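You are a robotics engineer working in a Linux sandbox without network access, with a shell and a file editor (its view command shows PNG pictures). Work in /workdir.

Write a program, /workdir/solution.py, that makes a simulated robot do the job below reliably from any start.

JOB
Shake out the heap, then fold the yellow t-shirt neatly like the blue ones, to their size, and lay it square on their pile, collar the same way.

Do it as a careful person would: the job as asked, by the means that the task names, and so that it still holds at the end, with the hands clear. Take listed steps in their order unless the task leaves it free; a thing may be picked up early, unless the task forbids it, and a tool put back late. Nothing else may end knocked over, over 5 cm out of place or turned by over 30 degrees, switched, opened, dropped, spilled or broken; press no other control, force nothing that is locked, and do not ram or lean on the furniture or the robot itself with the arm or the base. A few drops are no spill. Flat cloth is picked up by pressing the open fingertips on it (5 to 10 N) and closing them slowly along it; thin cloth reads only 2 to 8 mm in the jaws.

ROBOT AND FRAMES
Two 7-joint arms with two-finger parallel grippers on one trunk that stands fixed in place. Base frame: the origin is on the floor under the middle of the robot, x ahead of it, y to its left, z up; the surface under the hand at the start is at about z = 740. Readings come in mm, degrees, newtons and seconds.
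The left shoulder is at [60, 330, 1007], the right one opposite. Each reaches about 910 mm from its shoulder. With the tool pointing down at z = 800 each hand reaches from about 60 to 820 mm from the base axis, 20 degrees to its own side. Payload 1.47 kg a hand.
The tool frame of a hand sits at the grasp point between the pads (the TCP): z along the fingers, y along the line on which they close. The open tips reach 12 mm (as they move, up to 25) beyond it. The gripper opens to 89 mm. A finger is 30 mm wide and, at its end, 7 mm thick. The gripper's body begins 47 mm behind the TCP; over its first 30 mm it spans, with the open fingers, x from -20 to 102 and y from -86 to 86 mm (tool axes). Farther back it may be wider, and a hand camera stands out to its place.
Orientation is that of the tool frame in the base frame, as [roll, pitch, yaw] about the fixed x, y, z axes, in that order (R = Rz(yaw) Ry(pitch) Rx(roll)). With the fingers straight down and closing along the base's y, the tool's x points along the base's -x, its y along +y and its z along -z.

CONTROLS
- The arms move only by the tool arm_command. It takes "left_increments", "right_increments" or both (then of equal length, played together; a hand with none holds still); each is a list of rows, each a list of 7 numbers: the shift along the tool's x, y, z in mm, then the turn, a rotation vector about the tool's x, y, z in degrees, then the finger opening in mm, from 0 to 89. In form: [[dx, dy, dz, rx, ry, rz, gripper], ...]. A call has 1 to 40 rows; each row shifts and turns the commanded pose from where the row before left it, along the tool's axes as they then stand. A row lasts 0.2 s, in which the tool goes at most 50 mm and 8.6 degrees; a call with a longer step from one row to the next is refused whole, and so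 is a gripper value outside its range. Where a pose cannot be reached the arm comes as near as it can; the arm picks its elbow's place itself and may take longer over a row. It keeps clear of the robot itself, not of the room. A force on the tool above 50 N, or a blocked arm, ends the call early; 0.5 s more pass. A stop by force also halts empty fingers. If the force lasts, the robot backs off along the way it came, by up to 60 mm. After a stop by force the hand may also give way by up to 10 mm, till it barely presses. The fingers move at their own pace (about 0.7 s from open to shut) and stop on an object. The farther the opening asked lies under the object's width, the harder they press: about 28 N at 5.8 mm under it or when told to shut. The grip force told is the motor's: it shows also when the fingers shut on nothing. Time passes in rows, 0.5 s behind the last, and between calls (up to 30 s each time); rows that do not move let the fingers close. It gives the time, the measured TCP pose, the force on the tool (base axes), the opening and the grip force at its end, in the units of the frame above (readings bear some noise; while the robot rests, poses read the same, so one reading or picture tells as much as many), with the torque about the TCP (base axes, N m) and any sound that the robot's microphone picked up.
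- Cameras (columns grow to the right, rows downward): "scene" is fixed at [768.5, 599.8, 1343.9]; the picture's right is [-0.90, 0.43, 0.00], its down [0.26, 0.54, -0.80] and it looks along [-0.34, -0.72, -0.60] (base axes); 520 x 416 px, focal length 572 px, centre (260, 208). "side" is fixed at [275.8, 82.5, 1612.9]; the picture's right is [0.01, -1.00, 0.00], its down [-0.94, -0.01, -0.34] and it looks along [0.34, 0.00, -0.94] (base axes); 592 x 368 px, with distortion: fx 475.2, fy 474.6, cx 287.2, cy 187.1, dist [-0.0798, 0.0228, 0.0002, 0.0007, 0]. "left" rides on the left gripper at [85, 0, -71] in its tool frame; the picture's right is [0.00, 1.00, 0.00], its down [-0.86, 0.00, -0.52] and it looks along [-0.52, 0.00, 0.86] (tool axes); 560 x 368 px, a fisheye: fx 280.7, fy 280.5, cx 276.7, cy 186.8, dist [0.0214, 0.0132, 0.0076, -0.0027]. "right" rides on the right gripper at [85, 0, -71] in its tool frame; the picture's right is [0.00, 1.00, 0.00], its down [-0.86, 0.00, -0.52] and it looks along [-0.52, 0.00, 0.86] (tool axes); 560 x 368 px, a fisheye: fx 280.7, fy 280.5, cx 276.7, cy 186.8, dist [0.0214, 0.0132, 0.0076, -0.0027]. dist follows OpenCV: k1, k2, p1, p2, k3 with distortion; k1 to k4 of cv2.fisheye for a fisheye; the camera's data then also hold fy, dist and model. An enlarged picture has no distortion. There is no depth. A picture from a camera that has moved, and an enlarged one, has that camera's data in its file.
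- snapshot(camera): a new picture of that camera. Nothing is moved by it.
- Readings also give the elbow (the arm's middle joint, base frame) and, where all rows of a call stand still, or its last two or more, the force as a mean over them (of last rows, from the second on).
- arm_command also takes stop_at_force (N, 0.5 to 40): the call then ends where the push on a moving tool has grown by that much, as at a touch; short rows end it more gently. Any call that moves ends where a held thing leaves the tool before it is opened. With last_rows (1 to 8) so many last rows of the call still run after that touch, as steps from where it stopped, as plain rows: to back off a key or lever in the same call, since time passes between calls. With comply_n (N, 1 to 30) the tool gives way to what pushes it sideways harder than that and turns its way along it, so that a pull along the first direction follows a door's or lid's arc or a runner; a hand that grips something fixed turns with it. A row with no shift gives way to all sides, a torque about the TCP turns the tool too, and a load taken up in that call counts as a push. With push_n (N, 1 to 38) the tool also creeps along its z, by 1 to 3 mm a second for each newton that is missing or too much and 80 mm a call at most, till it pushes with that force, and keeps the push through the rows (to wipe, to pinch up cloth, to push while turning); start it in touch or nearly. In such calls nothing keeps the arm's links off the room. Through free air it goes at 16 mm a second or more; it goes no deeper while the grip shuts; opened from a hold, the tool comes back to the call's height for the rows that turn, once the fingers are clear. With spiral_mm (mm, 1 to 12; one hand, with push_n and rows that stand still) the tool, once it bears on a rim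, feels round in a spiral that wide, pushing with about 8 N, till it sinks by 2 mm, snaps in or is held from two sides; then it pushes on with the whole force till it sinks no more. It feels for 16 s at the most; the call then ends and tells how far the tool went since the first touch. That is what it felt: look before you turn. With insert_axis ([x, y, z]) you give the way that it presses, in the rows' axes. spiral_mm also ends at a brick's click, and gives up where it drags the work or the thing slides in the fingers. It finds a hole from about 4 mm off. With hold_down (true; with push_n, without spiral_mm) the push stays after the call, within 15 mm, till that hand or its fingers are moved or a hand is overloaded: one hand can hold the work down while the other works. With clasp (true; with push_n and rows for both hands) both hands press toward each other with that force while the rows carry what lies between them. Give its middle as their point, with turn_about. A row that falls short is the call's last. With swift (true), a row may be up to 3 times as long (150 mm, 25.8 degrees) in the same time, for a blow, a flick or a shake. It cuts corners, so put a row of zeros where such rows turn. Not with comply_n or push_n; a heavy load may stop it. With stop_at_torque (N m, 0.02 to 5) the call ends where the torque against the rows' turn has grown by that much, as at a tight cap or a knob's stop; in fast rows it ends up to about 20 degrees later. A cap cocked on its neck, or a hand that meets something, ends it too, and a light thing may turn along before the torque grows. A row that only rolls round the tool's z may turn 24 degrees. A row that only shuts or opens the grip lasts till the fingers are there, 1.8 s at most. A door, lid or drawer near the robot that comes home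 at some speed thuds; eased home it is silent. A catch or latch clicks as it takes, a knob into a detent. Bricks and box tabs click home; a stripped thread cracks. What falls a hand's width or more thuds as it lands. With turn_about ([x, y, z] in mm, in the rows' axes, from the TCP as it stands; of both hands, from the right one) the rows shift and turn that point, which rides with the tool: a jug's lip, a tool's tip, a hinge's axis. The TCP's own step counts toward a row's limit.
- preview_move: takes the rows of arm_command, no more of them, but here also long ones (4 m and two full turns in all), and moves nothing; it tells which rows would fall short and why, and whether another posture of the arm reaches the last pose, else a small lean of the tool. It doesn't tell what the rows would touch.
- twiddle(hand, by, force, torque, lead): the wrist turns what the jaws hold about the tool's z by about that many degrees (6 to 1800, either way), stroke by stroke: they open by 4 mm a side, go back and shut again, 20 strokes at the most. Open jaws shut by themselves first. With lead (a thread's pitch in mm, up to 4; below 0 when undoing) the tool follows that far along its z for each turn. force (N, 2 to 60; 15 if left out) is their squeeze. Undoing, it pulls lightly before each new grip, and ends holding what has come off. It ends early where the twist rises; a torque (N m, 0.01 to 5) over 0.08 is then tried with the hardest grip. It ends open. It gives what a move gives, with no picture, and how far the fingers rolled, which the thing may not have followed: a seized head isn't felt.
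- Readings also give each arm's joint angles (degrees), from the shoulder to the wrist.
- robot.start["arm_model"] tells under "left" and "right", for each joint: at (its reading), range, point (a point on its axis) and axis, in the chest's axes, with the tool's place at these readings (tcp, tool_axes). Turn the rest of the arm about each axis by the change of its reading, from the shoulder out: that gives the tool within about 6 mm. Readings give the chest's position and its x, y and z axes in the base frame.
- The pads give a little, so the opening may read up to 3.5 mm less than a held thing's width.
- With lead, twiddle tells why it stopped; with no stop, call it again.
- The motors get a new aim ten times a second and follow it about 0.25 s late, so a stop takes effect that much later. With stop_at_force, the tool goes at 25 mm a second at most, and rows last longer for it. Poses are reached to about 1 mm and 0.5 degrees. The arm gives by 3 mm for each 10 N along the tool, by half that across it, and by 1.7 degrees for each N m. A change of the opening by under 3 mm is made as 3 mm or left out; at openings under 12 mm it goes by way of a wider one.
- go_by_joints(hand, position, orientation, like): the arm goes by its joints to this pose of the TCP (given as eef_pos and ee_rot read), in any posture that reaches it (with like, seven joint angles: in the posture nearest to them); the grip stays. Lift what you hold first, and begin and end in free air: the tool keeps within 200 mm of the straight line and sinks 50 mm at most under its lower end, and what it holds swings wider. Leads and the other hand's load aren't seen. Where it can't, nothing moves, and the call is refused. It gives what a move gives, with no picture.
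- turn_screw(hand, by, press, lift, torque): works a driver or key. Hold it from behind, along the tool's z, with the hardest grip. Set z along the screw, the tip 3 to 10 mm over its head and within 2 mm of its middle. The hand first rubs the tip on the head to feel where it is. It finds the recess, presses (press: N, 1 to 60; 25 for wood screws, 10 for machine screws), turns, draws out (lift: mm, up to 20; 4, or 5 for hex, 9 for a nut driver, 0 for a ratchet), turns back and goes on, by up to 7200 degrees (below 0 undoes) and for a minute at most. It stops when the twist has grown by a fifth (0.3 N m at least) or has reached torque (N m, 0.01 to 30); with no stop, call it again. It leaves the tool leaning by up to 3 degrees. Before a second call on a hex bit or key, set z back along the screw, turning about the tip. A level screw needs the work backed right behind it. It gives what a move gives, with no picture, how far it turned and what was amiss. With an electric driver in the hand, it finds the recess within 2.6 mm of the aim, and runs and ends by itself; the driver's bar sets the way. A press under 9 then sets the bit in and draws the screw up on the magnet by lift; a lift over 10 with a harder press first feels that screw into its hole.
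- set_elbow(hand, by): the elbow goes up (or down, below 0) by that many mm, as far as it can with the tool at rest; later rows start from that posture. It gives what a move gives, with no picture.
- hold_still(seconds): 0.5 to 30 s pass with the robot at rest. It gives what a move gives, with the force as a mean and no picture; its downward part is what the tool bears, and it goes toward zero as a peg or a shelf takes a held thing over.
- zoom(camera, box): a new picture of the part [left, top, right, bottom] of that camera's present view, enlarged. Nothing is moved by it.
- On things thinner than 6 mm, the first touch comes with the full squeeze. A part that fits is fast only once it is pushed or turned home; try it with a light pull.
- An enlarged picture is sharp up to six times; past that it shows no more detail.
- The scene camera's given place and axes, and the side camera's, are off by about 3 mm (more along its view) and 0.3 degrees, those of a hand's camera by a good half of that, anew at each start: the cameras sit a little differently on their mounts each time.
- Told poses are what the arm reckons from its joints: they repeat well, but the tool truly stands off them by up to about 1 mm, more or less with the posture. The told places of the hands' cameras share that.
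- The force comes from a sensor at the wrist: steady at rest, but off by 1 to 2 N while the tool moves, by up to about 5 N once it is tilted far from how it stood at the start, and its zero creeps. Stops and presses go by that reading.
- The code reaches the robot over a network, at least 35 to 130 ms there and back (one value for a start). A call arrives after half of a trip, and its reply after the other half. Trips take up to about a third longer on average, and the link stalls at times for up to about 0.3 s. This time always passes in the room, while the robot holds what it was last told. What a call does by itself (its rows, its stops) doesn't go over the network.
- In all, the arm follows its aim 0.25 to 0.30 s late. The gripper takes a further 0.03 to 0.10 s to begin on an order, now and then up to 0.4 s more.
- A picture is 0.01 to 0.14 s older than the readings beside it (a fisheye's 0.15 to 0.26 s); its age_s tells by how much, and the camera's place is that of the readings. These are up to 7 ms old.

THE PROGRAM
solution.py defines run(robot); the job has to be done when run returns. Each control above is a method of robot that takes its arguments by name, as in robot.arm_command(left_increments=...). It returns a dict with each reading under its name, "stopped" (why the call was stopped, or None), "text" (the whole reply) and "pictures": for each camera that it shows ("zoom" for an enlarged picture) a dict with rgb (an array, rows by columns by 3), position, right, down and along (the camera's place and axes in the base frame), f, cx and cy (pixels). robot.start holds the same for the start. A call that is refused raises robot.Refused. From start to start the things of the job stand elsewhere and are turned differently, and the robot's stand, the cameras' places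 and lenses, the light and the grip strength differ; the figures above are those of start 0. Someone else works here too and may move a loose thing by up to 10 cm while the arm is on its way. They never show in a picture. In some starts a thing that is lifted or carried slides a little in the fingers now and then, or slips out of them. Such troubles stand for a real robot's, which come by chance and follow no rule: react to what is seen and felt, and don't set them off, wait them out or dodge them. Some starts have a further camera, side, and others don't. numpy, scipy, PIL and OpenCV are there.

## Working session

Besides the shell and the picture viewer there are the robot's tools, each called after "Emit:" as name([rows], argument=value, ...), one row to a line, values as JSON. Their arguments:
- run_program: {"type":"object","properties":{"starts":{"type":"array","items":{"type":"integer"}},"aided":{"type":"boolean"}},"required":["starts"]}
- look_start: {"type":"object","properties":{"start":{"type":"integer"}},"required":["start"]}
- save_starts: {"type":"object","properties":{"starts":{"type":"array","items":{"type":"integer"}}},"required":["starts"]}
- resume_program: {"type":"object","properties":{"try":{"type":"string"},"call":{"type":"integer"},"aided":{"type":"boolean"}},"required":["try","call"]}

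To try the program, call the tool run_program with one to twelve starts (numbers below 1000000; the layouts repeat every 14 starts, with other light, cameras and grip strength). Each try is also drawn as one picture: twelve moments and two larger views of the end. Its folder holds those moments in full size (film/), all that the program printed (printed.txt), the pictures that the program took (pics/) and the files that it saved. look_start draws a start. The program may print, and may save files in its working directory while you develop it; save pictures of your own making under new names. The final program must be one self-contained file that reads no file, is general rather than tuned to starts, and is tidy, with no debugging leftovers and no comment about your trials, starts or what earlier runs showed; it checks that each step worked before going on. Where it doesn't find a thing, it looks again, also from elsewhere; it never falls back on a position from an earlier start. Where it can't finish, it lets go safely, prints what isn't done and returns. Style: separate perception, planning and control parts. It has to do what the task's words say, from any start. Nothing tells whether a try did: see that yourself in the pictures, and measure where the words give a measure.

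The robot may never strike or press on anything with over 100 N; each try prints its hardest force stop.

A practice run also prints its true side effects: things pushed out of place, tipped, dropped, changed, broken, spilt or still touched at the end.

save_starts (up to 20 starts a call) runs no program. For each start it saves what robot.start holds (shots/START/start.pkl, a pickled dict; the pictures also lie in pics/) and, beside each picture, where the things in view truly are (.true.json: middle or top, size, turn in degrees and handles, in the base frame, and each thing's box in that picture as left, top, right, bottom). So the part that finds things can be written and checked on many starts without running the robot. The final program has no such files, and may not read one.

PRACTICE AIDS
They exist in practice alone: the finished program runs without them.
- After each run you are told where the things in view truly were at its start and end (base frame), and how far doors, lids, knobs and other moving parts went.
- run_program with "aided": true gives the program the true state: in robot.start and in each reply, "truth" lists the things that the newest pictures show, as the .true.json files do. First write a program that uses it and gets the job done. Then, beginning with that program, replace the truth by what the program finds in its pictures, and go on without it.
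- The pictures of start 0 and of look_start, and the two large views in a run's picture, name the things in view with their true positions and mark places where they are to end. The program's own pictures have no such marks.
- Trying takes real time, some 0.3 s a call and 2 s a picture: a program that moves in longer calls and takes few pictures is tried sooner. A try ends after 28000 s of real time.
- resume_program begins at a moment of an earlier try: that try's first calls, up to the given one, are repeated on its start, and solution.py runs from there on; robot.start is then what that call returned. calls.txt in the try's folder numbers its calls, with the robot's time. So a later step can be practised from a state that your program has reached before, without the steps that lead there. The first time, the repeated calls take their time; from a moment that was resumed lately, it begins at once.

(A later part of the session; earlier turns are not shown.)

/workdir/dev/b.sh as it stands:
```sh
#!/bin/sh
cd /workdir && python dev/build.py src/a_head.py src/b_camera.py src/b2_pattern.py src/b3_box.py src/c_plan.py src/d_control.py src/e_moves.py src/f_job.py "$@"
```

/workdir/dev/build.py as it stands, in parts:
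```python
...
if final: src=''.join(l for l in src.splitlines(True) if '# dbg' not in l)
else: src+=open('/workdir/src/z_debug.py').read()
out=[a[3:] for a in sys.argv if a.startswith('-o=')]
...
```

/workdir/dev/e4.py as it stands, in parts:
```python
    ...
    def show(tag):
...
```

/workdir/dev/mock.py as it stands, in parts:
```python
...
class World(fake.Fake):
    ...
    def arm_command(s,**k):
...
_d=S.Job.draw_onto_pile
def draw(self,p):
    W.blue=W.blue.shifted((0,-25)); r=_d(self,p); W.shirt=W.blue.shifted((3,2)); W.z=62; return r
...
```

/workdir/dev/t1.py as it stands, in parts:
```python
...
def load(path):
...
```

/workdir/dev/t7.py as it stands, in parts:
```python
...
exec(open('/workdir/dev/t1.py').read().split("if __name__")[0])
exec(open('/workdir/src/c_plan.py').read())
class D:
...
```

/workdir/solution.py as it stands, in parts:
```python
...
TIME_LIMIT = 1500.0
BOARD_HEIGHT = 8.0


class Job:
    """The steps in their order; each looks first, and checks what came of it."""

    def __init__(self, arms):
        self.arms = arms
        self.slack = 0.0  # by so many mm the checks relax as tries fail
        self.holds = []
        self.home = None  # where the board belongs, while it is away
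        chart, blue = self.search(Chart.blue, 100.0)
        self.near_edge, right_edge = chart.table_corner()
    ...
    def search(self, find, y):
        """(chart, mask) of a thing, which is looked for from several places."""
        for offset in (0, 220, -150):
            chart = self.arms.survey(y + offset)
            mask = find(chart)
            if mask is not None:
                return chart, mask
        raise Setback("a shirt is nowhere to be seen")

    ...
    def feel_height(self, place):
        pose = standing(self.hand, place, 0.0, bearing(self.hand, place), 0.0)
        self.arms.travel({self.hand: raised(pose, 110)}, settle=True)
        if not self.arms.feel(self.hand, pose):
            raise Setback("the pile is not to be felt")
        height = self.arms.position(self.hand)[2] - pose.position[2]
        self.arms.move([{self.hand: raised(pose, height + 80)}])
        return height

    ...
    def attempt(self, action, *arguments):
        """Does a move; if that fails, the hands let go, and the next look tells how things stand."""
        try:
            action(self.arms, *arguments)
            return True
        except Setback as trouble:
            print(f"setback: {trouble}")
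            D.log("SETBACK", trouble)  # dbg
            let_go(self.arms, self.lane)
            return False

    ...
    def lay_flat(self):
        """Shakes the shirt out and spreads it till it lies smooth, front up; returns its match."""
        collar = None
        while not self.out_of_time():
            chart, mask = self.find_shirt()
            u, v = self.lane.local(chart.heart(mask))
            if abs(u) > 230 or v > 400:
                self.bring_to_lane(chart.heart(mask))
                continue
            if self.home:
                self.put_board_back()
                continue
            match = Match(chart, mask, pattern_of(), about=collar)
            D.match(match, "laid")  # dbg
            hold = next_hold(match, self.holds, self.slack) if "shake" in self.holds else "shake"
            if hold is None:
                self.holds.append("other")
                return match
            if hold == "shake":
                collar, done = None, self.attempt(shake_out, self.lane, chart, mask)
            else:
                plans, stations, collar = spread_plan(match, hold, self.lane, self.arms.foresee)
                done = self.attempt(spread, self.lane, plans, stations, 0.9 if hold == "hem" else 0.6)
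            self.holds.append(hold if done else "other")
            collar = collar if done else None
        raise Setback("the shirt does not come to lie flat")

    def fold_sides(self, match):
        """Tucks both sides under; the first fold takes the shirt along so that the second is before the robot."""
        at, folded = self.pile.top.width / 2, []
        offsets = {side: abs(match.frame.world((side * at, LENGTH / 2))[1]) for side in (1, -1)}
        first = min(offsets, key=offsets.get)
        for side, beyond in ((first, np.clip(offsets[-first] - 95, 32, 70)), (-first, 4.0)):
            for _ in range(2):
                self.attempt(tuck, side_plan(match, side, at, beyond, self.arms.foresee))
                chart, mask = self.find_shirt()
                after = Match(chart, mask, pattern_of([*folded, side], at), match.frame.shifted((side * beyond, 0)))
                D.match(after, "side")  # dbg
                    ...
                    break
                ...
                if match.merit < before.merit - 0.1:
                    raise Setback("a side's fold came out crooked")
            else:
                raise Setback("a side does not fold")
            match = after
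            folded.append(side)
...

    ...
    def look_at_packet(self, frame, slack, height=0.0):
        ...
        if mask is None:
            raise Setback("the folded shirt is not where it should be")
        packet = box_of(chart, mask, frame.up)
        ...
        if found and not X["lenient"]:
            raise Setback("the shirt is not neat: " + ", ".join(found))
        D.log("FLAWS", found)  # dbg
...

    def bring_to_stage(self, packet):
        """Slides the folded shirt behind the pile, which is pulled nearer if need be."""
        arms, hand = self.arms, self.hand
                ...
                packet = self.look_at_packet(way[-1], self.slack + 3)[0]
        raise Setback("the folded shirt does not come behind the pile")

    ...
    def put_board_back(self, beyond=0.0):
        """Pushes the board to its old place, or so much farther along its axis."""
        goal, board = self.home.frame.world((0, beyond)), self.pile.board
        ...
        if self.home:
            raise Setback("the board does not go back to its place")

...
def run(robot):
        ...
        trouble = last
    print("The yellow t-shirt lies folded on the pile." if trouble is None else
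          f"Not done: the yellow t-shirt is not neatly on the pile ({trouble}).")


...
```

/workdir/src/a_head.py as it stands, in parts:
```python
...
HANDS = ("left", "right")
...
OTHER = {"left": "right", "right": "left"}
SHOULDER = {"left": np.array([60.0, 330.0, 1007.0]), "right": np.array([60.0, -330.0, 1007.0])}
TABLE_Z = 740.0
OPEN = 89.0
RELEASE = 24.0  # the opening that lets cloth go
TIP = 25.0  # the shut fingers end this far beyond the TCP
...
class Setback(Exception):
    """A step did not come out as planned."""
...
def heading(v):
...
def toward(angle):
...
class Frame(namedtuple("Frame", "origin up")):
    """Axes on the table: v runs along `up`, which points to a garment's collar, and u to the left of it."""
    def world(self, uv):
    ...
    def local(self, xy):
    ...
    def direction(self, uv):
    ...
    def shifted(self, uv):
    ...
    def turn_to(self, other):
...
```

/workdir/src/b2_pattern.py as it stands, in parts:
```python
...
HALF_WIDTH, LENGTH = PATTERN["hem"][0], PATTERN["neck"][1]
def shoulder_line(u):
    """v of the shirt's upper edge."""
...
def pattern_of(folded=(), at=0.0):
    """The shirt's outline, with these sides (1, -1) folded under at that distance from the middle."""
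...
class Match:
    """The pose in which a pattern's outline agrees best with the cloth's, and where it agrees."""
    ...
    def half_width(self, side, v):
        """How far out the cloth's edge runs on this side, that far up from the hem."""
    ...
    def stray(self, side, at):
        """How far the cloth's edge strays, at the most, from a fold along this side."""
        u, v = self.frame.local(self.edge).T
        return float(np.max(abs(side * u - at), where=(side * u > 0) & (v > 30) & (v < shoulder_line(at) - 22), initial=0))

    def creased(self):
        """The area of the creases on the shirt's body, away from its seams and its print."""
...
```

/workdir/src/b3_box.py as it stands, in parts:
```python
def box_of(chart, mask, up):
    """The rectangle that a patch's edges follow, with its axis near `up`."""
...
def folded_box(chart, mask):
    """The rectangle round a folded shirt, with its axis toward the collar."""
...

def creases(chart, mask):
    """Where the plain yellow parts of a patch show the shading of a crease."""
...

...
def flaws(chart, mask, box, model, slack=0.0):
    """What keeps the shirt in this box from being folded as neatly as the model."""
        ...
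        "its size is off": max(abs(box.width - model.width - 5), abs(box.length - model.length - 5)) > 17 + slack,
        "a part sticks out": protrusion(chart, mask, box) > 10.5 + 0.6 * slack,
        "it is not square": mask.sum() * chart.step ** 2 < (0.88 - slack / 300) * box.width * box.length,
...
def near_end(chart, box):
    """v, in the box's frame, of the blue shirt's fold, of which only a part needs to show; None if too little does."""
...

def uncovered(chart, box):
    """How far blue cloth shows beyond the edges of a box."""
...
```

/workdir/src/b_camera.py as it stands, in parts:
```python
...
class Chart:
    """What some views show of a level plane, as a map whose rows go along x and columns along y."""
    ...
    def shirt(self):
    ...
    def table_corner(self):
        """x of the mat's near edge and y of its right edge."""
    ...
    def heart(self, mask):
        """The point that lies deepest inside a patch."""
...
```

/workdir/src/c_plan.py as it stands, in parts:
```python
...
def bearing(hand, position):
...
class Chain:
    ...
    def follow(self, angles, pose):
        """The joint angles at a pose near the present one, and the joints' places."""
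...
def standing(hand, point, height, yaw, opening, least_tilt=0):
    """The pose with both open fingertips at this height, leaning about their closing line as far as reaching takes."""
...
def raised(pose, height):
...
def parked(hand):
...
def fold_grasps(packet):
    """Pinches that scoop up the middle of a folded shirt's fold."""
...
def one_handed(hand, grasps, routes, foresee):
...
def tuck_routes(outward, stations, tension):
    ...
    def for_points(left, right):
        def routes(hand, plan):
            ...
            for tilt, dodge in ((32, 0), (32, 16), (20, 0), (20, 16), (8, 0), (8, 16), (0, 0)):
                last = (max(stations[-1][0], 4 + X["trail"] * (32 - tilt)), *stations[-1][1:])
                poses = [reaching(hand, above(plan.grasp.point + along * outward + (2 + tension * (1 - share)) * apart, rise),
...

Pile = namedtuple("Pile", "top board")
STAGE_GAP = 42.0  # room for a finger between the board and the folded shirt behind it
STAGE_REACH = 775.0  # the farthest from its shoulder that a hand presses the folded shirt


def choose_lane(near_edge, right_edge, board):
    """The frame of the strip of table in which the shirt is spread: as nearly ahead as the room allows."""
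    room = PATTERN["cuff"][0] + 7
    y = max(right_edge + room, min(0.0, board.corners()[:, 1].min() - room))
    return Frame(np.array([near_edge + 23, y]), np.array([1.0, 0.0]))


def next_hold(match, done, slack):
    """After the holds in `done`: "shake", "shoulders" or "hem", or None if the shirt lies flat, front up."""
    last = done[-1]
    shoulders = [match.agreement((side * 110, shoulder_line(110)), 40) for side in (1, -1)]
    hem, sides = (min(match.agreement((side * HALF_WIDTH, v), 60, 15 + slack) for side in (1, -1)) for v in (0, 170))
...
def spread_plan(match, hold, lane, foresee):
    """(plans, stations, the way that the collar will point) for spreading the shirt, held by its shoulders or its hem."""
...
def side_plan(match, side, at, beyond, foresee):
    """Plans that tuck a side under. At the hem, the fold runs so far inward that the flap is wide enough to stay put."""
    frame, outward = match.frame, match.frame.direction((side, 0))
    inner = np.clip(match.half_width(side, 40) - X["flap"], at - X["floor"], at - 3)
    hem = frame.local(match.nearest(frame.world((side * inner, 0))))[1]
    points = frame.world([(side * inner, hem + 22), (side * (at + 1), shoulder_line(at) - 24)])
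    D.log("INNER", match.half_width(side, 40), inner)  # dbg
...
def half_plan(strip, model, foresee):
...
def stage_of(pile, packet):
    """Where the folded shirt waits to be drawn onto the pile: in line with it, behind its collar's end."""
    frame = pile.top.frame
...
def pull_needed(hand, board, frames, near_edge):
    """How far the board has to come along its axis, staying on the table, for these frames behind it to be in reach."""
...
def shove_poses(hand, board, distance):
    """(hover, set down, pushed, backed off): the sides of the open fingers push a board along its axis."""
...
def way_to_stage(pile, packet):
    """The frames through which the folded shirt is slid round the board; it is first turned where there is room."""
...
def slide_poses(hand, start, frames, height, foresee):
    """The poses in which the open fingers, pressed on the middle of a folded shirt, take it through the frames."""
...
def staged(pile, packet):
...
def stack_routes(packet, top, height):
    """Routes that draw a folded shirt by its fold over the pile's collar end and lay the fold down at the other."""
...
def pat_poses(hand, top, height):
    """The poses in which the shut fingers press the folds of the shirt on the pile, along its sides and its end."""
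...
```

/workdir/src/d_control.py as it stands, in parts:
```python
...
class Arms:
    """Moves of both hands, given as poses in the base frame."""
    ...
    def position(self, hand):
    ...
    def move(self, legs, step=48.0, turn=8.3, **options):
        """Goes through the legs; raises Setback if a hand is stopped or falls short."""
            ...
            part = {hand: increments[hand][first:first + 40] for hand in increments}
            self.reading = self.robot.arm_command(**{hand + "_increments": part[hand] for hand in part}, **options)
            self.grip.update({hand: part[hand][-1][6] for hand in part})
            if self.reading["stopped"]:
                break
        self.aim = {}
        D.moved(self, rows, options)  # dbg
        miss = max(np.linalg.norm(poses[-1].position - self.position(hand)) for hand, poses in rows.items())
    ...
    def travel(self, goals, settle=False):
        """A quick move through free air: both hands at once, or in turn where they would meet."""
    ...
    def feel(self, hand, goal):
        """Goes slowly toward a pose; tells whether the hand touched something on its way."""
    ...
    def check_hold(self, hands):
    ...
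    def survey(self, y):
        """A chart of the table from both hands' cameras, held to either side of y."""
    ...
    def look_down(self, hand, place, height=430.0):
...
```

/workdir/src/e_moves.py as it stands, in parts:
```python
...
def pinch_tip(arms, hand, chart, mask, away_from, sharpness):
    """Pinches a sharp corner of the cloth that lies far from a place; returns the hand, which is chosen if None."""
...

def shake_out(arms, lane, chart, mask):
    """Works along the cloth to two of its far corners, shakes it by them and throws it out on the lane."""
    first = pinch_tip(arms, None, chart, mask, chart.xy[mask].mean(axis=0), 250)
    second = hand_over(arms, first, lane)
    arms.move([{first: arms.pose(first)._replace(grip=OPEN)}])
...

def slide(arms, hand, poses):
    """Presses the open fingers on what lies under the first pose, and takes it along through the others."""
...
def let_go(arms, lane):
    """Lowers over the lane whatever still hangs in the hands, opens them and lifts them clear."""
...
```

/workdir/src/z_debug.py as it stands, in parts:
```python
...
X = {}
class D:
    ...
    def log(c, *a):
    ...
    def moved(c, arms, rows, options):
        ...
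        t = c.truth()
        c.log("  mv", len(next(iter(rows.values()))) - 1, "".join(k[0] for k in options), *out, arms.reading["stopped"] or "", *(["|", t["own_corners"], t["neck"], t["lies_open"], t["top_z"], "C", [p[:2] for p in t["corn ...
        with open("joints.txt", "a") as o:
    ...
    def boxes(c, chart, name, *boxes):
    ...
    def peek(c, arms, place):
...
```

```bash
cd /workdir; cp -r src old/src_v3; python - <<'E'
def sub(f,a,b,n=1):
    s=open(f).read(); assert s.count(a)>=1,(f,a); open(f,'w').write(s.replace(a,b) if n==0 else s.replace(a,b,n))
f='src/b2_pattern.py'
sub(f,'''        """How far the cloth's edge strays, at the most, from a fold along this side."""
        u, v = self.frame.local(self.edge).T
        return float(np.max(abs(side * u - at), where=(side * u > 0) & (v > 30) & (v < shoulder_line(at) - 22), initial=0))
''','''        """How far the cloth's edge strays, at the most, from a fold along this side, which may taper toward the hem."""
        u, v = self.frame.local(self.edge).T
        off = np.maximum(side * u - at, at - side * u - np.interp(v, (0, LENGTH), (28, 6)))
        return float(np.max(off, where=(side * u > 0) & (v > 30) & (v < shoulder_line(at) - 22), initial=0))

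    def centred(self):
        """The frame, turned and shifted so that it runs midway between the cloth's two sides."""
        heights = np.arange(40, 350, 30)
        middles = [(self.half_width(1, v) - self.half_width(-1, v)) / 2 for v in heights]
        slope, offset = np.polyfit(heights, middles, 1)
        return Frame(self.frame.world((offset, 0)), self.frame.direction((slope, 1)))
''')
f='src/b3_box.py'
sub(f,'> 10.5 + 0.6 * slack','> 9 + 0.6 * slack')
f='src/c_plan.py'
sub(f,'4 + X["trail"] * (32 - tilt)','4 + 0.4 * (32 - tilt)')
sub(f,'match.half_width(side, 40) - X["flap"], at - X["floor"], at - 3)','match.half_width(side, 40) - HEM_FLAP, at - 21, at - 3)')
sub(f,'(side * (at + 1), shoulder_line','(side * (at - 1), shoulder_line')
sub(f,'''STAGE_GAP = 42.0''','''HEM_FLAP = 71.0  # a narrower flap springs open
STAGE_GAP = 42.0''')
f='src/e_moves.py'
sub(f,'''def shake_out(arms, lane, chart, mask):
    """Works along the cloth to two of its far corners, shakes it by them and throws it out on the lane."""
    first = pinch_tip(arms, None, chart, mask, chart.xy[mask].mean(axis=0), 250)
''','''def shake_out(arms, lane, chart, mask, again):
    """Works along the cloth to two of its far corners, shakes it by them and throws it out on the lane.

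    To shake it again, it begins at the corner that flew farthest, since the two last held would bring the same folds.
    """
    first = pinch_tip(arms, None, chart, mask, lane.world([0, -1000]) if again else chart.xy[mask].mean(axis=0), 250)
''')
f='src/d_control.py'
sub(f,'''            self.reading = self.robot.arm_command(**{hand + "_increments": part[hand] for hand in part}, **options)
''','''            try:
                self.reading = self.robot.arm_command(**{hand + "_increments": part[hand] for hand in part}, **options)
            except self.robot.Refused as refusal:
                self.aim = {}
                raise Setback(f"a move was refused: {refusal}") from refusal
''')
E
cat > src/f_job.py <<'E'


# ---------------------------------------------------------------------------------------------
# The job
# ---------------------------------------------------------------------------------------------

LAST_RESTART = 1150.0  # seconds after which a fold is no longer undone for a better one
TIME_LIMIT = 1600.0
BOARD_HEIGHT = 8.0


class Job:
    """The steps in their order; each looks first, and checks what came of it."""

    def __init__(self, arms):
        self.arms = arms
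        self.slack = 0.0  # by so many mm the checks relax as folds fail
        self.holds = []  # how the shirt has been held so far
        self.home = None  # where the board belongs, while it is away
        self.pile, self.height = None, 50.0  # the pile's height is a guess till it is felt
        chart, blue = self.search(Chart.blue, 100.0, "the pile")
        place = chart.xy[blue].mean(axis=0)
        self.hand = "left" if place[1] > 0 else "right"  # the hand on the pile's side
        self.near_edge, right_edge = chart.table_corner()
        self.measure_pile(place)
        self.lane = choose_lane(self.near_edge, right_edge, self.pile.board)
        D.log("SITE", self.near_edge, right_edge, self.lane.origin, "height", self.height)  # dbg

    def may_restart(self):
        return self.arms.reading["t"] < LAST_RESTART

    def attempt(self, action, *arguments):
        """Does a move; if that fails, the hands let go, and the next look tells how things stand."""
        try:
            action(self.arms, *arguments)
            return True
        except Setback as trouble:
            print(f"setback: {trouble}")
            D.log("SETBACK", trouble)  # dbg
            let_go(self.arms, self.lane)
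            return False

    # Looking

    def search(self, find, y, name):
        """(chart, mask) of a thing, which is looked for from several places."""
        for offset in (0, 220, -150):
            chart = self.arms.survey(y + offset)
            mask = find(chart)
            if mask is not None:
                return chart, mask
        raise Setback(f"{name} is nowhere to be seen")

    def find_shirt(self):
        return self.search(Chart.shirt, self.lane.origin[1], "the yellow shirt")

    def look_at_pile(self, place):
        """Finds the pile and its board, from straight above them."""
        for _ in range(4):
            view = self.arms.look_down(self.hand, place)
            pile = pile_in(view, self.height, self.near_edge)
            if pile is None:
                chart, blue = self.search(Chart.blue, place[1] / 2, "the pile")
                place = chart.xy[blue].mean(axis=0)
            elif np.linalg.norm(pile.top.frame.origin - place) > 45:
                place = pile.top.frame.origin
            else:
                self.pile = pile
                return
        raise Setback("the pile does not show clearly")

    def measure_pile(self, place):
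        """Feels how high the pile is, so that its picture can be read to scale."""
        self.look_at_pile(place)
        for _ in range(3):
            place = self.pile.top.frame.origin
            self.height = feel_height(self.arms, self.hand, place)
            self.look_at_pile(place)
            if self.height > BOARD_HEIGHT + 10 and np.linalg.norm(self.pile.top.frame.origin - place) < 45:
                return
        raise Setback("the pile is not to be felt")

    def look_at_packet(self, frame, slack, height=0.0):
        """(box, flaws, view) of the folded shirt that lies near this frame, at this height."""
        view = self.arms.look_down(self.hand, frame.origin, 430.0 + height)
        chart = Chart([view], height + 14)
        mask = chart.shirt()
        if mask is None:
            raise Setback("the folded shirt is not where it should be")
        packet = box_of(chart, mask, frame.up)
        D.boxes(chart, "packet", packet)  # dbg
        return packet, flaws(chart, mask, packet, self.pile.top, slack), view

    def neat_packet(self, frame, slack):
        packet, found, _ = self.look_at_packet(frame, slack)
        if found and self.may_restart():
            raise Setback("the shirt is not neat: " + ", ".join(found))
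        return packet

    # Shaking out and folding

    def bring_to_lane(self, place):
        hand = "left" if place[1] > 0 else "right"
        self.arms.travel({OTHER[hand]: parked(OTHER[hand])})
        chart = Chart([self.arms.look_down(hand, place)], 30.0)
        mask = chart.shirt()
        self.attempt(fetch, hand, place if mask is None else chart.heart(mask), self.lane)
        self.holds.append("other")

    def lay_flat(self):
        """Shakes the shirt out and spreads it till it lies smooth, front up; returns its match."""
        collar = None
        while self.arms.reading["t"] < TIME_LIMIT:
            chart, mask = self.find_shirt()
            u, v = self.lane.local(chart.heart(mask))
            if abs(u) > 230 or v > 400:
                self.bring_to_lane(chart.heart(mask))
                continue
            if self.home:
                self.put_board_back()
                continue
            match = Match(chart, mask, pattern_of(), about=collar)
            D.match(match, "laid")  # dbg
            hold = next_hold(match, self.holds, self.slack) if "shake" in self.holds else "shake"
            if hold is None:
                self.holds.append("other")
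                return match
            if hold == "shake":
                collar, done = None, self.attempt(shake_out, self.lane, chart, mask, self.holds[-1:] == ["shake"])
            else:
                plans, stations, collar = spread_plan(match, hold, self.lane, self.arms.foresee)
                done = self.attempt(spread, self.lane, plans, stations, 0.9 if hold == "hem" else 0.6)
            self.holds.append(hold if done else "other")
            collar = collar if done else None
        raise Setback("the shirt does not come to lie flat")

    def fold_sides(self, match):
        """Tucks both sides under; the first fold takes the shirt along so that the second is before the robot."""
        at, folded = self.pile.top.width / 2, []
        offsets = {side: abs(match.frame.world((side * at, LENGTH / 2))[1]) for side in (1, -1)}
        first = min(offsets, key=offsets.get)
        for side, beyond in ((first, np.clip(offsets[-first] - 95, 32, 70)), (-first, 4.0)):
            folded.append(side)
            for _ in range(2):
                self.attempt(tuck, side_plan(match, side, at, beyond, self.arms.foresee))
                chart, mask = self.find_shirt()
                after = Match(chart, mask, pattern_of(folded, at), match.frame.shifted((side * beyond, 0)))
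                D.match(after, "side")  # dbg
                D.log("SIDE", after.merit, [after.stray(s, at) for s in folded], "creased", after.creased())  # dbg
                if after.merit > 0.45 and max(after.stray(done, at) for done in folded) < 15 + self.slack:
                    break
                before, match = match, Match(chart, mask, match.pattern, match.frame)
                if match.merit < before.merit - 0.1:
                    raise Setback("a side's fold came out crooked")
            else:
                raise Setback("a side does not fold")
            match = after
        return match

    def fold_in_half(self, strip):
        """Tucks the lower half under; returns the folded shirt's box."""
        for _ in range(2):
            frame = strip.centred()
            D.log("CENTRED", strip.frame.local(frame.origin), strip.frame.turn_to(frame))  # dbg
            self.attempt(tuck, half_plan(frame, self.pile.top, self.arms.foresee))
            chart, mask = self.find_shirt()
            packet = box_of(chart, mask, frame.up)
            if packet.length < 0.9 * LENGTH:
                return packet
            strip = Match(chart, mask, strip.pattern, strip.frame)
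        raise Setback("the lower half does not fold")

    # Stacking

    def bring_to_stage(self, packet):
        """Slides the folded shirt behind the pile, which is pulled nearer if need be."""
        arms, hand, place = self.arms, self.hand, self.pile.top.frame.origin
        arms.travel({OTHER[hand]: parked(OTHER[hand])})
        packet = self.neat_packet(packet.frame, self.slack)
        for _ in range(9):
            self.look_at_pile(place)
            if staged(self.pile, packet):
                return packet
            way = way_to_stage(self.pile, packet)
            pull = pull_needed(hand, self.pile.board, way, self.near_edge) if len(way) > 1 else 0.0
            D.log("WAY", [[*f.origin, heading(f.up)] for f in way], "pull", pull)  # dbg
            if pull > 15:
                self.home = self.home or self.pile.board
                self.attempt(shove, hand, *shove_poses(hand, self.pile.board, -pull))
                place = self.pile.top.frame.world((0, -pull))
            else:
                self.attempt(slide, hand, slide_poses(hand, packet.frame, way, 11.0, arms.foresee))
                packet, place = self.neat_packet(way[-1], self.slack + 4), self.pile.top.frame.origin
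        raise Setback("the folded shirt does not come behind the pile")

    def pinch_fold(self, packet):
        """Takes hold of the folded shirt behind the pile; returns the route onto the pile."""
        for _ in range(3):
            packet = self.bring_to_stage(packet)
            routes = stack_routes(packet, self.pile.top, self.height)
            plans = one_handed(self.hand, fold_grasps(packet), routes, self.arms.foresee)
            if self.attempt(Arms.pinch, plans):
                return plans[self.hand].route
        raise Setback("the folded shirt cannot be pinched")

    def draw_onto_pile(self, route):
        """Draws the shirt onto the pile; returns how far the pile's top shirt came along, which the shirt follows."""
        arms, hand, top = self.arms, self.hand, self.pile.top
        arms.follow({hand: route[:5]}, step=35.0)
        arms.move([{hand: route[4]}])
        arms.check_hold([hand])
        chart = Chart([arms.view(hand)], self.height - 8)
        end = near_end(chart, top)
        slid = 0.0 if end is None else float(np.clip(end + top.length / 2, -60, 15))
        D.boxes(chart, "onto", top)  # dbg
        D.log("SLID", end, slid)  # dbg
        route = [pose._replace(position=pose.position + np.append(slid * top.frame.up, 0)) for pose in route[5:]]
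        arms.follow({hand: route[:-3]}, step=25.0)
        arms.follow({hand: route[-3:]}, step=30.0)
        self.pile = self.pile._replace(top=top._replace(frame=top.frame.shifted((0, slid))))
        return slid

    def put_board_back(self, beyond=0.0):
        """Pushes the board to its old place, or so much farther along its axis."""
        goal, board = self.home.frame.world((0, beyond)), self.pile.board
        for _ in range(4):
            chart = Chart([self.arms.look_down(self.hand, board.frame.origin)], BOARD_HEIGHT)
            mask = chart.board(board.frame.origin, self.near_edge)
            board = board if mask is None else box_of(chart, mask, board.frame.up)
            D.boxes(chart, "board", board)  # dbg
            miss = board.frame.local(goal)[1]
            if abs(miss) < 14:
                self.home = None
                break
            self.attempt(shove, self.hand, *shove_poses(self.hand, board, miss))
            board = board._replace(frame=board.frame.shifted((0, miss)))
        top, turn = self.pile.top, self.pile.board.frame.turn_to(board.frame)
        place = board.frame.world(self.pile.board.frame.local(top.frame.origin))
        self.pile = Pile(top._replace(frame=Frame(place, toward(heading(top.frame.up) + turn))), board)
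        if self.home:
            raise Setback("the board does not go back to its place")

    def check_stack(self):
        packet, found, view = self.look_at_packet(self.pile.top.frame, 10.0, self.height)
        shows, turn = uncovered(Chart([view], self.height - 10), packet), packet.frame.turn_to(self.pile.top.frame)
        D.log("STACK", "uncovered", shows, "turn", turn, "off", self.pile.top.frame.local(packet.frame.origin), found)  # dbg
        D.peek(self.arms, packet.frame.origin)  # dbg
        if shows > 20 or abs(turn) > 10 + self.slack:
            found.append("it does not lie square on the pile")
        if found:
            raise Setback("the shirt is not neat: " + ", ".join(found))

    # The whole

    def fold_and_stack(self):
        packet = self.fold_in_half(self.fold_sides(self.lay_flat()))
        slid = self.draw_onto_pile(self.pinch_fold(packet))
        self.attempt(pat, self.hand, pat_poses(self.hand, self.pile.top, self.height))
        self.home = self.home or self.pile.board
        self.put_board_back(-slid / 2)
        self.check_stack()

    def do(self):
        """Folds and stacks the shirt, beginning anew after a setback; raises the last one if time runs out."""
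        while True:
            try:
                return self.fold_and_stack()
            except Setback as trouble:
                print(f"setback: {trouble}")
                D.log("SETBACK", trouble)  # dbg
                let_go(self.arms, self.lane)
                self.slack = min(self.slack + 1.5, 6.0)
                if not self.may_restart():
                    if self.home:
                        self.put_board_back()
                    raise


def run(robot):
    arms = Arms(robot)
    D.arms = arms  # dbg
    try:
        Job(arms).do()
        print("The yellow t-shirt lies folded on the pile.")
    except (Setback, robot.Refused) as trouble:
        print(f"Not done: the yellow t-shirt does not lie neatly folded on the pile ({trouble}).")
    try:
        arms.travel({hand: parked(hand) for hand in HANDS})
    except Setback as trouble:
        print(f"the hands did not reach their rest: {trouble}")
E
python - <<'E'
def sub(f,a,b,n=1):
    s=open(f).read(); assert s.count(a)>=1,(f,a); open(f,'w').write(s.replace(a,b) if n==0 else s.replace(a,b,n))
sub('/workdir/src/f_job.py','BOARD_HEIGHT = 8.0\n','')
sub('/workdir/src/a_head.py','TABLE_Z = 740.0\n','TABLE_Z = 740.0\nBOARD_HEIGHT = 8.0\n')
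sub('/workdir/src/c_plan.py','Pile = namedtuple("Pile", "top board")\n','')
sub('/workdir/src/b3_box.py','''def creases(''','''Pile = namedtuple("Pile", "top board")


def pile_in(view, height, near_edge):
    """The boxes of the pile's top shirt and of its board, or None if they don't show."""
    chart, base = Chart([view], height - 16), Chart([view], BOARD_HEIGHT)
    blue = chart.blue()
    board = None if blue is None else base.board(chart.xy[blue].mean(axis=0), near_edge)
    if board is None:
        return None
    top = folded_box(chart, blue)
    D.boxes(base, "pile", top, box_of(base, board, top.frame.up))  # dbg
    return Pile(top, box_of(base, board, top.frame.up))


def creases(''')
sub('/workdir/src/e_moves.py','''def slide(''','''def feel_height(arms, hand, place):
    """How high above the table the shut fingers touch something at this place."""
    pose = standing(hand, place, 0.0, bearing(hand, place), 0.0)
    arms.travel({hand: raised(pose, 110)}, settle=True)
    arms.feel(hand, pose)
    height = arms.position(hand)[2] - pose.position[2]
    arms.move([{hand: raised(pose, height + 80)}])
    return height


def slide(''')
sub('/workdir/src/z_debug.py','''t["top_z"], "C",''','''t["top_z"], "S", t["size"], t["centre"], t["yaw"], "C",''')
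E
grep -o '"name": "yellow[^}]*}' shots/0/pics/*side.true.json | head -2; python -c "
import json,glob
d=json.load(open(glob.glob('/workdir/shots/0/**/*side.true.json',recursive=True)[0])); d=d['things'] if isinstance(d,dict) else d
for t in d: print(t)"
```

```text
"name": "yellow t-shirt", "centre": [554.0, 148.0, 775.0], "corners": [[451.0, 158.0, 747.0], [561.0, 29.0, 751.0], [661.0, 120.0, 742.0], [556.0, 242.0, 747.0]], "top_z": 857.0, "own_corners": [[562.0, 192.0, 741.0], [582.0, 142.0, 742.0], [564.0, 33.0, 741.0], [497.0, 188.0, 741.0]], "lies_open": 0.18, "neck": [554.0, 119.0, 796.0], "box": [206, 151, 318, 258]}
{'name': 'yellow t-shirt', 'centre': [554.0, 148.0, 775.0], 'corners': [[451.0, 158.0, 747.0], [561.0, 29.0, 751.0], [661.0, 120.0, 742.0], [556.0, 242.0, 747.0]], 'top_z': 857.0, 'own_corners': [[562.0, 192.0, 741.0], [582.0, 142.0, 742.0], [564.0, 33.0, 741.0], [497.0, 188.0, 741.0]], 'lies_open': 0.18, 'neck': [554.0, 119.0, 796.0], 'box': [206, 151, 318, 258]}
{'name': 'napkin', 'centre': [619.0, -275.0, 753.0], 'corners': [[544.0, -397.0, 741.0], [685.0, -387.0, 741.0], [789.0, -252.0, 741.0], [555.0, -185.0, 741.0]], 'top_z': 790.0, 'own_corners': [[577.0, -242.0, 741.0], [625.0, -181.0, 743.0], [789.0, -252.0, 741.0], [544.0, -397.0, 741.0]], 'lies_open': 0.41, 'box': [422, 102, 507, 220]}
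{'name': 'folded blue t-shirt', 'centre': [651.0, 537.0, 779.0], 'size': [189.0, 229.0, 21.0], 'yaw': -70.0, 'tilt': 0, 'foot_top_z': [769.0, 790.0], 'box': [9, 125, 111, 212]}
{'name': 'folded blue t-shirt', 'centre': [660.0, 546.0, 758.0], 'size': [189.0, 229.0, 21.0], 'yaw': -72.0, 'tilt': 0, 'foot_top_z': [746.0, 770.0], 'box': [20, 186, 109, 213]}
{'name': 'white laundry board', 'centre': [655.0, 543.0, 744.0], 'size': [240.0, 280.0, 8.0], 'yaw': -71.0, 'tilt': 0, 'foot_top_z': [740.0, 748.0], 'box': [2, 145, 133, 239]}
```

```bash
cd /workdir; sed -i 's/"S", t\["size"\], t\["centre"\], t\["yaw"\], "C",/"M", t["centre"], "C",/' src/z_debug.py; grep -h " STACK " runs/02[01]_start*/log.txt; grep -h " SLID " runs/02[013]_start*/log.txt | awk '{printf "%s ",$5}'
```

```text
 379.3  3809s STACK uncovered 0 turn -3.34 off [7.02,-5.81]
 309.3  3199s STACK uncovered 0 turn -6.15 off [-2.69,-4.98]
 314.8  3206s STACK uncovered 0 turn -1.9 off [8.74,-8]
 274.4  2957s STACK uncovered 0 turn 2.52 off [-4.78,-6.26]
 371.4  3575s STACK uncovered 0 turn -4.09 off [-11.25,-4.42]
 411.8  3924s STACK uncovered 0 turn -3.82 off [2.12,-6.7]
 395.8  3856s STACK uncovered 0 turn 3.59 off [-5.35,-6.65]
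 295.4  3217s STACK uncovered 0 turn -2.04 off [-3.66,-9.08]
 380.6  3706s STACK uncovered 0 turn 2.47 off [-10.77,-9.72]
 316.9  2985s STACK uncovered 0 turn 1.52 off [0.46,-5.07]
 278.4  2825s STACK uncovered 0 turn -0.4 off [-7.1,-6.32]
 317.8  3203s STACK uncovered 0 turn -3.09 off [-0.97,1.05]
111 109 110 110 110 111 110 110 111 110 110 110 -10.73 1.85 0.72 1.49 1.38 2.01 -2.47 1.83 3.55 2.26 4.35 -1.66 1.49 -3.89 -3.05 -2.65 -1.96 -1.15 -0.9 
```

```bash
cd /workdir; python - <<'E'
def sub(f,a,b,n=1):
    s=open(f).read(); assert s.count(a)>=1,(f,a); open(f,'w').write(s.replace(a,b) if n==0 else s.replace(a,b,n))
f='src/f_job.py'
s=open(f).read()
i=s.index('    def check_stack'); j=s.index('    # The whole')
s=s[:i]+'''    def check_stack(self):
        frame = self.pile.top.frame
        packet, found, view = self.look_at_packet(frame, 10.0, self.height)
        shows, off = uncovered(Chart([view], self.height - 10), packet), abs(frame.local(packet.frame.origin)).max()
        D.log("STACK", "uncovered", shows, "turn", packet.frame.turn_to(frame), "off", frame.local(packet.frame.origin), found)  # dbg
        D.peek(self.arms, packet.frame.origin)  # dbg
        if shows > 12 or off > 20 or abs(packet.frame.turn_to(frame)) > 9 + self.slack:
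            found.append("it does not lie square on the pile")
        if found:
            raise Setback("the shirt is not neat: " + ", ".join(found))

'''+s[j:]
open(f,'w').write(s)
sub('dev/mock.py','def draw(self,p):','def draw(self,p):')
E
dev/b.sh && timeout 550 python dev/mock.py "[0,4,10]" 2>&1 | tail -20
```

```text
== layout 0 class 1
reach 67.3 left 67 [405. 399. 777.] [  33.    1.  -32.  157.   98.    0. -173.]
reach 72.4 left 68 [372. 399. 858.] [ -35.  -30.   26.  165.   28.   33. -129.]
reach 90.5 left 36 [369. 238. 777.] [  -9.   -4.   14.  161. -103.    2.  173.]
reach 95.6 left 35 [336. 238. 858.] [ 42. -38. -26. 169. -33.  38. 119.]
reach 217.3 left 4 [350. 429. 764.] [-50.  -3.  15. 170. -59.  -7.  44.]
reach 218.2 left 3 [525. 493. 764.] [ -8.  20.  -8. 139.  19.   4. -14.]
The yellow t-shirt lies folded on the pile.
t 233.4 cpu 22
== layout 4 class 1
reach 90.3 right 30 [ 369. -163.  777.] [ 25.  -1.  -2. 159. -86.   9. 173.]
reach 95.4 right 30 [ 336. -163.  858.] [ 45. -26. -13. 164. -22.  34. 126.]
The yellow t-shirt lies folded on the pile.
t 210.8 cpu 23
== layout 10 class 1
The yellow t-shirt lies folded on the pile.
t 242.9 cpu 22
```

Emit:
run_program(starts=[100,101,102,103,104,105,106,107,108,111,112,113], aided=true)

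```text
start 100: the program ran to its end; ended at 795 s after 384 calls; force stops 0; side effects: none; picture: runs/024_start100/film.png
truly, at the start (base frame, mm): yellow t-shirt middle [555.0, 148.0, 775.0], its own corners (two of the hem, then the upper outer ends) [[562.0, 192.0, 741.0], [582.0, 142.0, 742.0], [564.0, 32.0, 741.0], [497.0, 188.0, 741.0]], the middle of its top edge [554.0, 118.0, 796.0], 18% lying open; napkin middle [619.0, -275.0, 753.0], its own corners [[577.0, -243.0, 741.0], [625.0, -181.0, 743.0], [789.0, -253.0, 741.0], [544.0, -397.0, 741.0]], 41% lying open
truly, at the end (base frame, mm): yellow t-shirt middle [516.0, 596.0, 800.0], its own corners (two of the hem, then the upper outer ends) [[608.0, 641.0, 795.0], [613.0, 582.0, 801.0], [562.0, 587.0, 800.0], [547.0, 614.0, 806.0]], the middle of its top edge [624.0, 607.0, 797.0], 28% lying open; folded blue t-shirt middle [515.0, 594.0, 779.0], turned -81.0 degrees; folded blue t-shirt middle [527.0, 605.0, 758.0], turned -84.0 degrees; white laundry board middle [521.0, 600.0, 744.0], turned -83.0 degrees
setback: stopped in row 1 (right hand): the held thing left the tool; the commanded pose is now the measured one
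setback: no corner of the shirt shows
The yellow t-shirt lies folded on the pile.

start 101: the program ran to its end; ended at 378 s after 193 calls; force stops 0; side effects: none; picture: runs/024_start101/film.png
truly, at the start (base frame, mm): yellow t-shirt middle [554.0, 148.0, 775.0], its own corners (two of the hem, then the upper outer ends) [[562.0, 192.0, 741.0], [582.0, 142.0, 742.0], [564.0, 33.0, 741.0], [497.0, 188.0, 741.0]], the middle of its top edge [554.0, 119.0, 796.0], 18% lying open; napkin middle [619.0, -275.0, 753.0], its own corners [[577.0, -242.0, 741.0], [625.0, -181.0, 743.0], [789.0, -252.0, 741.0], [544.0, -397.0, 741.0]], 41% lying open; folded blue t-shirt middle [589.0, 570.0, 779.0], turned -78.0 degrees; folded blue t-shirt middle [600.0, 582.0, 758.0], turned -80.0 degrees; white laundry board middle [593.0, 576.0, 744.0], turned -79.0 degrees
truly, at the end (base frame, mm): yellow t-shirt middle [585.0, 561.0, 801.0], its own corners (two of the hem, then the upper outer ends) [[672.0, 622.0, 797.0], [675.0, 528.0, 799.0], [618.0, 543.0, 794.0], [617.0, 558.0, 807.0]], the middle of its top edge [696.0, 579.0, 803.0], 29% lying open; folded blue t-shirt middle [588.0, 570.0, 779.0], turned -77.0 degrees
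The yellow t-shirt lies folded on the pile.

start 102: the program ran to its end; ended at 399 s after 209 calls; force stops 0; side effects: none; picture: runs/024_start102/film.png
truly, at the start (base frame, mm): yellow t-shirt middle [552.0, 26.0, 772.0], its own corners (two of the hem, then the upper outer ends) [[631.0, 31.0, 741.0], [559.0, 22.0, 741.0], [503.0, 124.0, 741.0], [607.0, -51.0, 741.0]], the middle of its top edge [468.0, 48.0, 745.0], 20% lying open; folded blue t-shirt middle [562.0, 430.0, 779.0], turned -116.0 degrees; folded blue t-shirt middle [571.0, 434.0, 758.0], turned -118.0 degrees; white laundry board middle [569.0, 431.0, 744.0], turned -117.0 degrees; napkin middle [620.0, -375.0, 753.0], its own corners [[577.0, -342.0, 741.0], [625.0, -281.0, 743.0], [789.0, -352.0, 741.0], [544.0, -497.0, 741.0]], 41% lying open
truly, at the end (base frame, mm): yellow t-shirt middle [558.0, 428.0, 801.0], its own corners (two of the hem, then the upper outer ends) [[649.0, 414.0, 800.0], [612.0, 348.0, 799.0], [591.0, 404.0, 806.0], [593.0, 407.0, 794.0]], the middle of its top edge [659.0, 371.0, 790.0], 29% lying open; folded blue t-shirt middle [562.0, 430.0, 779.0], turned -116.0 degrees; folded blue t-shirt middle [571.0, 434.0, 758.0], turned -118.0 degrees
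The yellow t-shirt lies folded on the pile.

start 103: the program ran to its end; ended at 320 s after 179 calls; force stops 0; side effects: none; picture: runs/024_start103/film.png
truly, at the start (base frame, mm): yellow t-shirt middle [558.0, 44.0, 772.0], its own corners (two of the hem, then the upper outer ends) [[479.0, 40.0, 741.0], [551.0, 49.0, 741.0], [607.0, -54.0, 741.0], [503.0, 121.0, 741.0]], the middle of its top edge [642.0, 22.0, 745.0], 20% lying open
truly, at the end (base frame, mm): yellow t-shirt middle [601.0, 474.0, 801.0], its own corners (two of the hem, then the upper outer ends) [[685.0, 471.0, 799.0], [656.0, 389.0, 791.0], [643.0, 481.0, 805.0], [645.0, 476.0, 810.0]], the middle of its top edge [715.0, 436.0, 791.0], 30% lying open
The yellow t-shirt lies folded on the pile.

start 104: the program ran to its end; ended at 582 s after 293 calls; force stops 0; side effects: none; picture: runs/024_start104/film.png
truly, at the start (base frame, mm): yellow t-shirt middle [552.0, 26.0, 772.0], its own corners (two of the hem, then the upper outer ends) [[631.0, 31.0, 741.0], [559.0, 22.0, 741.0], [503.0, 124.0, 741.0], [607.0, -51.0, 741.0]], the middle of its top edge [468.0, 48.0, 745.0], 20% lying open; napkin middle [620.0, -375.0, 753.0], its own corners [[577.0, -342.0, 741.0], [625.0, -281.0, 743.0], [789.0, -352.0, 741.0], [544.0, -497.0, 741.0]], 41% lying open; folded blue t-shirt middle [550.0, 471.0, 779.0], turned -73.0 degrees; folded blue t-shirt middle [559.0, 483.0, 758.0], turned -76.0 degrees; white laundry board middle [554.0, 477.0, 744.0], turned -75.0 degrees
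truly, at the end (base frame, mm): yellow t-shirt middle [543.0, 471.0, 800.0], its own corners (two of the hem, then the upper outer ends) [[627.0, 544.0, 799.0], [635.0, 469.0, 797.0], [576.0, 505.0, 805.0], [588.0, 452.0, 797.0]], the middle of its top edge [653.0, 501.0, 792.0], 30% lying open; folded blue t-shirt middle [547.0, 468.0, 779.0], turned -74.0 degrees; folded blue t-shirt middle [556.0, 480.0, 758.0], turned -77.0 degrees; white laundry board middle [551.0, 474.0, 744.0], turned -75.0 degrees
The yellow t-shirt lies folded on the pile.

start 105: the program ran to its end; ended at 455 s after 240 calls; force stops 0; side effects: none; picture: runs/024_start105/film.png
truly, at the start (base frame, mm): yellow t-shirt middle [552.0, 26.0, 772.0], its own corners (two of the hem, then the upper outer ends) [[631.0, 31.0, 741.0], [559.0, 22.0, 741.0], [503.0, 124.0, 741.0], [607.0, -51.0, 741.0]], the middle of its top edge [468.0, 48.0, 745.0], 20% lying open; folded blue t-shirt middle [570.0, 446.0, 779.0], turned -74.0 degrees; folded blue t-shirt middle [580.0, 458.0, 758.0], turned -77.0 degrees; white laundry board middle [574.0, 452.0, 744.0], turned -75.0 degrees; napkin middle [620.0, -375.0, 753.0], its own corners [[577.0, -342.0, 741.0], [625.0, -281.0, 743.0], [789.0, -352.0, 741.0], [544.0, -497.0, 741.0]], 41% lying open
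truly, at the end (base frame, mm): yellow t-shirt middle [558.0, 446.0, 800.0], its own corners (two of the hem, then the upper outer ends) [[653.0, 515.0, 797.0], [656.0, 434.0, 798.0], [601.0, 480.0, 802.0], [598.0, 429.0, 800.0]], the middle of its top edge [661.0, 484.0, 792.0], 29% lying open; folded blue t-shirt middle [561.0, 443.0, 779.0], turned -75.0 degrees; folded blue t-shirt middle [571.0, 456.0, 758.0], turned -78.0 degrees; white laundry board middle [564.0, 449.0, 744.0], turned -76.0 degrees
setback: stopped in row 1 (left hand): the arm was blocked (hand on the other arm); the commanded pose is now the measured one
The yellow t-shirt lies folded on the pile.

start 106: the program ran to its end; ended at 584 s after 300 calls; force stops 0; side effects: none; picture: runs/024_start106/film.png
truly, at the start (base frame, mm): yellow t-shirt middle [554.0, 148.0, 775.0], its own corners (two of the hem, then the upper outer ends) [[562.0, 192.0, 741.0], [582.0, 142.0, 742.0], [564.0, 33.0, 741.0], [497.0, 188.0, 741.0]], the middle of its top edge [554.0, 119.0, 796.0], 18% lying open; napkin middle [619.0, -275.0, 753.0], its own corners [[577.0, -242.0, 741.0], [625.0, -181.0, 743.0], [789.0, -252.0, 741.0], [544.0, -397.0, 741.0]], 41% lying open
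truly, at the end (base frame, mm): yellow t-shirt middle [533.0, 560.0, 801.0], its own corners (two of the hem, then the upper outer ends) [[620.0, 550.0, 802.0], [598.0, 521.0, 800.0], [586.0, 572.0, 803.0], [571.0, 497.0, 800.0]], the middle of its top edge [653.0, 549.0, 791.0], 29% lying open; folded blue t-shirt middle [545.0, 569.0, 779.0], turned -96.0 degrees; folded blue t-shirt middle [556.0, 567.0, 758.0], turned -98.0 degrees
The yellow t-shirt lies folded on the pile.

start 107: the program ran to its end; ended at 729 s after 356 calls; force stops 0; side effects: none; picture: runs/024_start107/film.png
truly, at the start (base frame, mm): yellow t-shirt middle [554.0, 148.0, 775.0], its own corners (two of the hem, then the upper outer ends) [[562.0, 192.0, 741.0], [582.0, 142.0, 742.0], [564.0, 33.0, 741.0], [497.0, 188.0, 741.0]], the middle of its top edge [554.0, 119.0, 796.0], 18% lying open; napkin middle [619.0, -275.0, 753.0], its own corners [[577.0, -242.0, 741.0], [625.0, -181.0, 743.0], [789.0, -252.0, 741.0], [544.0, -397.0, 741.0]], 41% lying open; folded blue t-shirt middle [600.0, 553.0, 779.0], turned -77.0 degrees; folded blue t-shirt middle [611.0, 566.0, 758.0], turned -80.0 degrees; white laundry board middle [604.0, 559.0, 744.0], turned -78.0 degrees
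truly, at the end (base frame, mm): yellow t-shirt middle [591.0, 560.0, 800.0], its own corners (two of the hem, then the upper outer ends) [[670.0, 595.0, 801.0], [686.0, 537.0, 801.0], [639.0, 577.0, 798.0], [620.0, 581.0, 821.0]], the middle of its top edge [695.0, 591.0, 803.0], 29% lying open; folded blue t-shirt middle [591.0, 550.0, 779.0], turned -77.0 degrees
setback: the right hand holds no cloth
The yellow t-shirt lies folded on the pile.

start 108: the program ran to its end; ended at 351 s after 192 calls; force stops 0; side effects: none; picture: runs/024_start108/film.png
truly, at the start (base frame, mm): yellow t-shirt middle [558.0, 44.0, 772.0], its own corners (two of the hem, then the upper outer ends) [[479.0, 40.0, 741.0], [551.0, 49.0, 741.0], [607.0, -54.0, 741.0], [503.0, 121.0, 741.0]], the middle of its top edge [642.0, 22.0, 745.0], 20% lying open; folded blue t-shirt middle [649.0, 329.0, 779.0], turned -62.0 degrees; napkin middle [620.0, -375.0, 753.0], its own corners [[577.0, -342.0, 741.0], [625.0, -281.0, 743.0], [789.0, -352.0, 741.0], [544.0, -497.0, 741.0]], 41% lying open; folded blue t-shirt middle [655.0, 333.0, 758.0], turned -64.0 degrees; white laundry board middle [651.0, 335.0, 744.0], turned -63.0 degrees
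truly, at the end (base frame, mm): yellow t-shirt middle [640.0, 331.0, 801.0], its own corners (two of the hem, then the upper outer ends) [[708.0, 394.0, 800.0], [738.0, 347.0, 803.0], [671.0, 391.0, 806.0], [652.0, 375.0, 803.0]], the middle of its top edge [721.0, 403.0, 792.0], 29% lying open
The yellow t-shirt lies folded on the pile.

start 111: the program ran to its end; ended at 484 s after 241 calls; force stops 0; side effects: none; picture: runs/024_start111/film.png
truly, at the start (base frame, mm): yellow t-shirt middle [558.0, 44.0, 772.0], its own corners (two of the hem, then the upper outer ends) [[479.0, 40.0, 741.0], [551.0, 49.0, 741.0], [607.0, -54.0, 741.0], [503.0, 121.0, 741.0]], the middle of its top edge [642.0, 22.0, 745.0], 20% lying open; napkin middle [620.0, -375.0, 753.0], its own corners [[577.0, -342.0, 741.0], [625.0, -281.0, 743.0], [789.0, -352.0, 741.0], [544.0, -497.0, 741.0]], 41% lying open; folded blue t-shirt middle [605.0, 380.0, 779.0], turned -85.0 degrees; folded blue t-shirt middle [617.0, 388.0, 758.0], turned -87.0 degrees; white laundry board middle [609.0, 385.0, 744.0], turned -86.0 degrees
truly, at the end (base frame, mm): yellow t-shirt middle [590.0, 380.0, 800.0], its own corners (two of the hem, then the upper outer ends) [[663.0, 447.0, 797.0], [675.0, 346.0, 791.0], [661.0, 409.0, 796.0], [635.0, 353.0, 803.0]], the middle of its top edge [714.0, 407.0, 791.0], 32% lying open
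The yellow t-shirt lies folded on the pile.

start 112: the program ran to its end; ended at 348 s after 180 calls; force stops 0; side effects: none; picture: runs/024_start112/film.png
truly, at the start (base frame, mm): yellow t-shirt middle [554.0, 148.0, 775.0], its own corners (two of the hem, then the upper outer ends) [[562.0, 192.0, 741.0], [582.0, 142.0, 742.0], [564.0, 33.0, 741.0], [497.0, 188.0, 741.0]], the middle of its top edge [554.0, 119.0, 796.0], 18% lying open; napkin middle [619.0, -275.0, 753.0], its own corners [[577.0, -242.0, 741.0], [625.0, -181.0, 743.0], [789.0, -252.0, 741.0], [544.0, -397.0, 741.0]], 41% lying open
truly, at the end (base frame, mm): yellow t-shirt middle [643.0, 527.0, 800.0], its own corners (two of the hem, then the upper outer ends) [[717.0, 585.0, 797.0], [744.0, 510.0, 798.0], [677.0, 585.0, 799.0], [694.0, 521.0, 804.0]], the middle of its top edge [754.0, 557.0, 791.0], 29% lying open
The yellow t-shirt lies folded on the pile.

start 113: the program ran to its end; ended at 785 s after 374 calls; force stops 0; side effects: none; picture: runs/024_start113/film.png
truly, at the start (base frame, mm): yellow t-shirt middle [558.0, 44.0, 772.0], its own corners (two of the hem, then the upper outer ends) [[479.0, 40.0, 741.0], [551.0, 49.0, 741.0], [607.0, -54.0, 741.0], [503.0, 121.0, 741.0]], the middle of its top edge [642.0, 22.0, 745.0], 20% lying open; napkin middle [620.0, -375.0, 753.0], its own corners [[577.0, -342.0, 741.0], [625.0, -281.0, 743.0], [789.0, -352.0, 741.0], [544.0, -497.0, 741.0]], 41% lying open; folded blue t-shirt middle [610.0, 383.0, 779.0], turned -75.0 degrees; folded blue t-shirt middle [620.0, 395.0, 758.0], turned -78.0 degrees; white laundry board middle [614.0, 388.0, 744.0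], turned -76.0 degrees
truly, at the end (base frame, mm): yellow t-shirt middle [606.0, 384.0, 800.0], its own corners (two of the hem, then the upper outer ends) [[690.0, 452.0, 797.0], [715.0, 383.0, 798.0], [647.0, 388.0, 805.0], [641.0, 411.0, 801.0]], the middle of its top edge [712.0, 408.0, 797.0], 29% lying open
setback: the right hand holds no cloth
setback: the shirt is not neat: its size is off, a part sticks out, it is not square
The yellow t-shirt lies folded on the pile.
```

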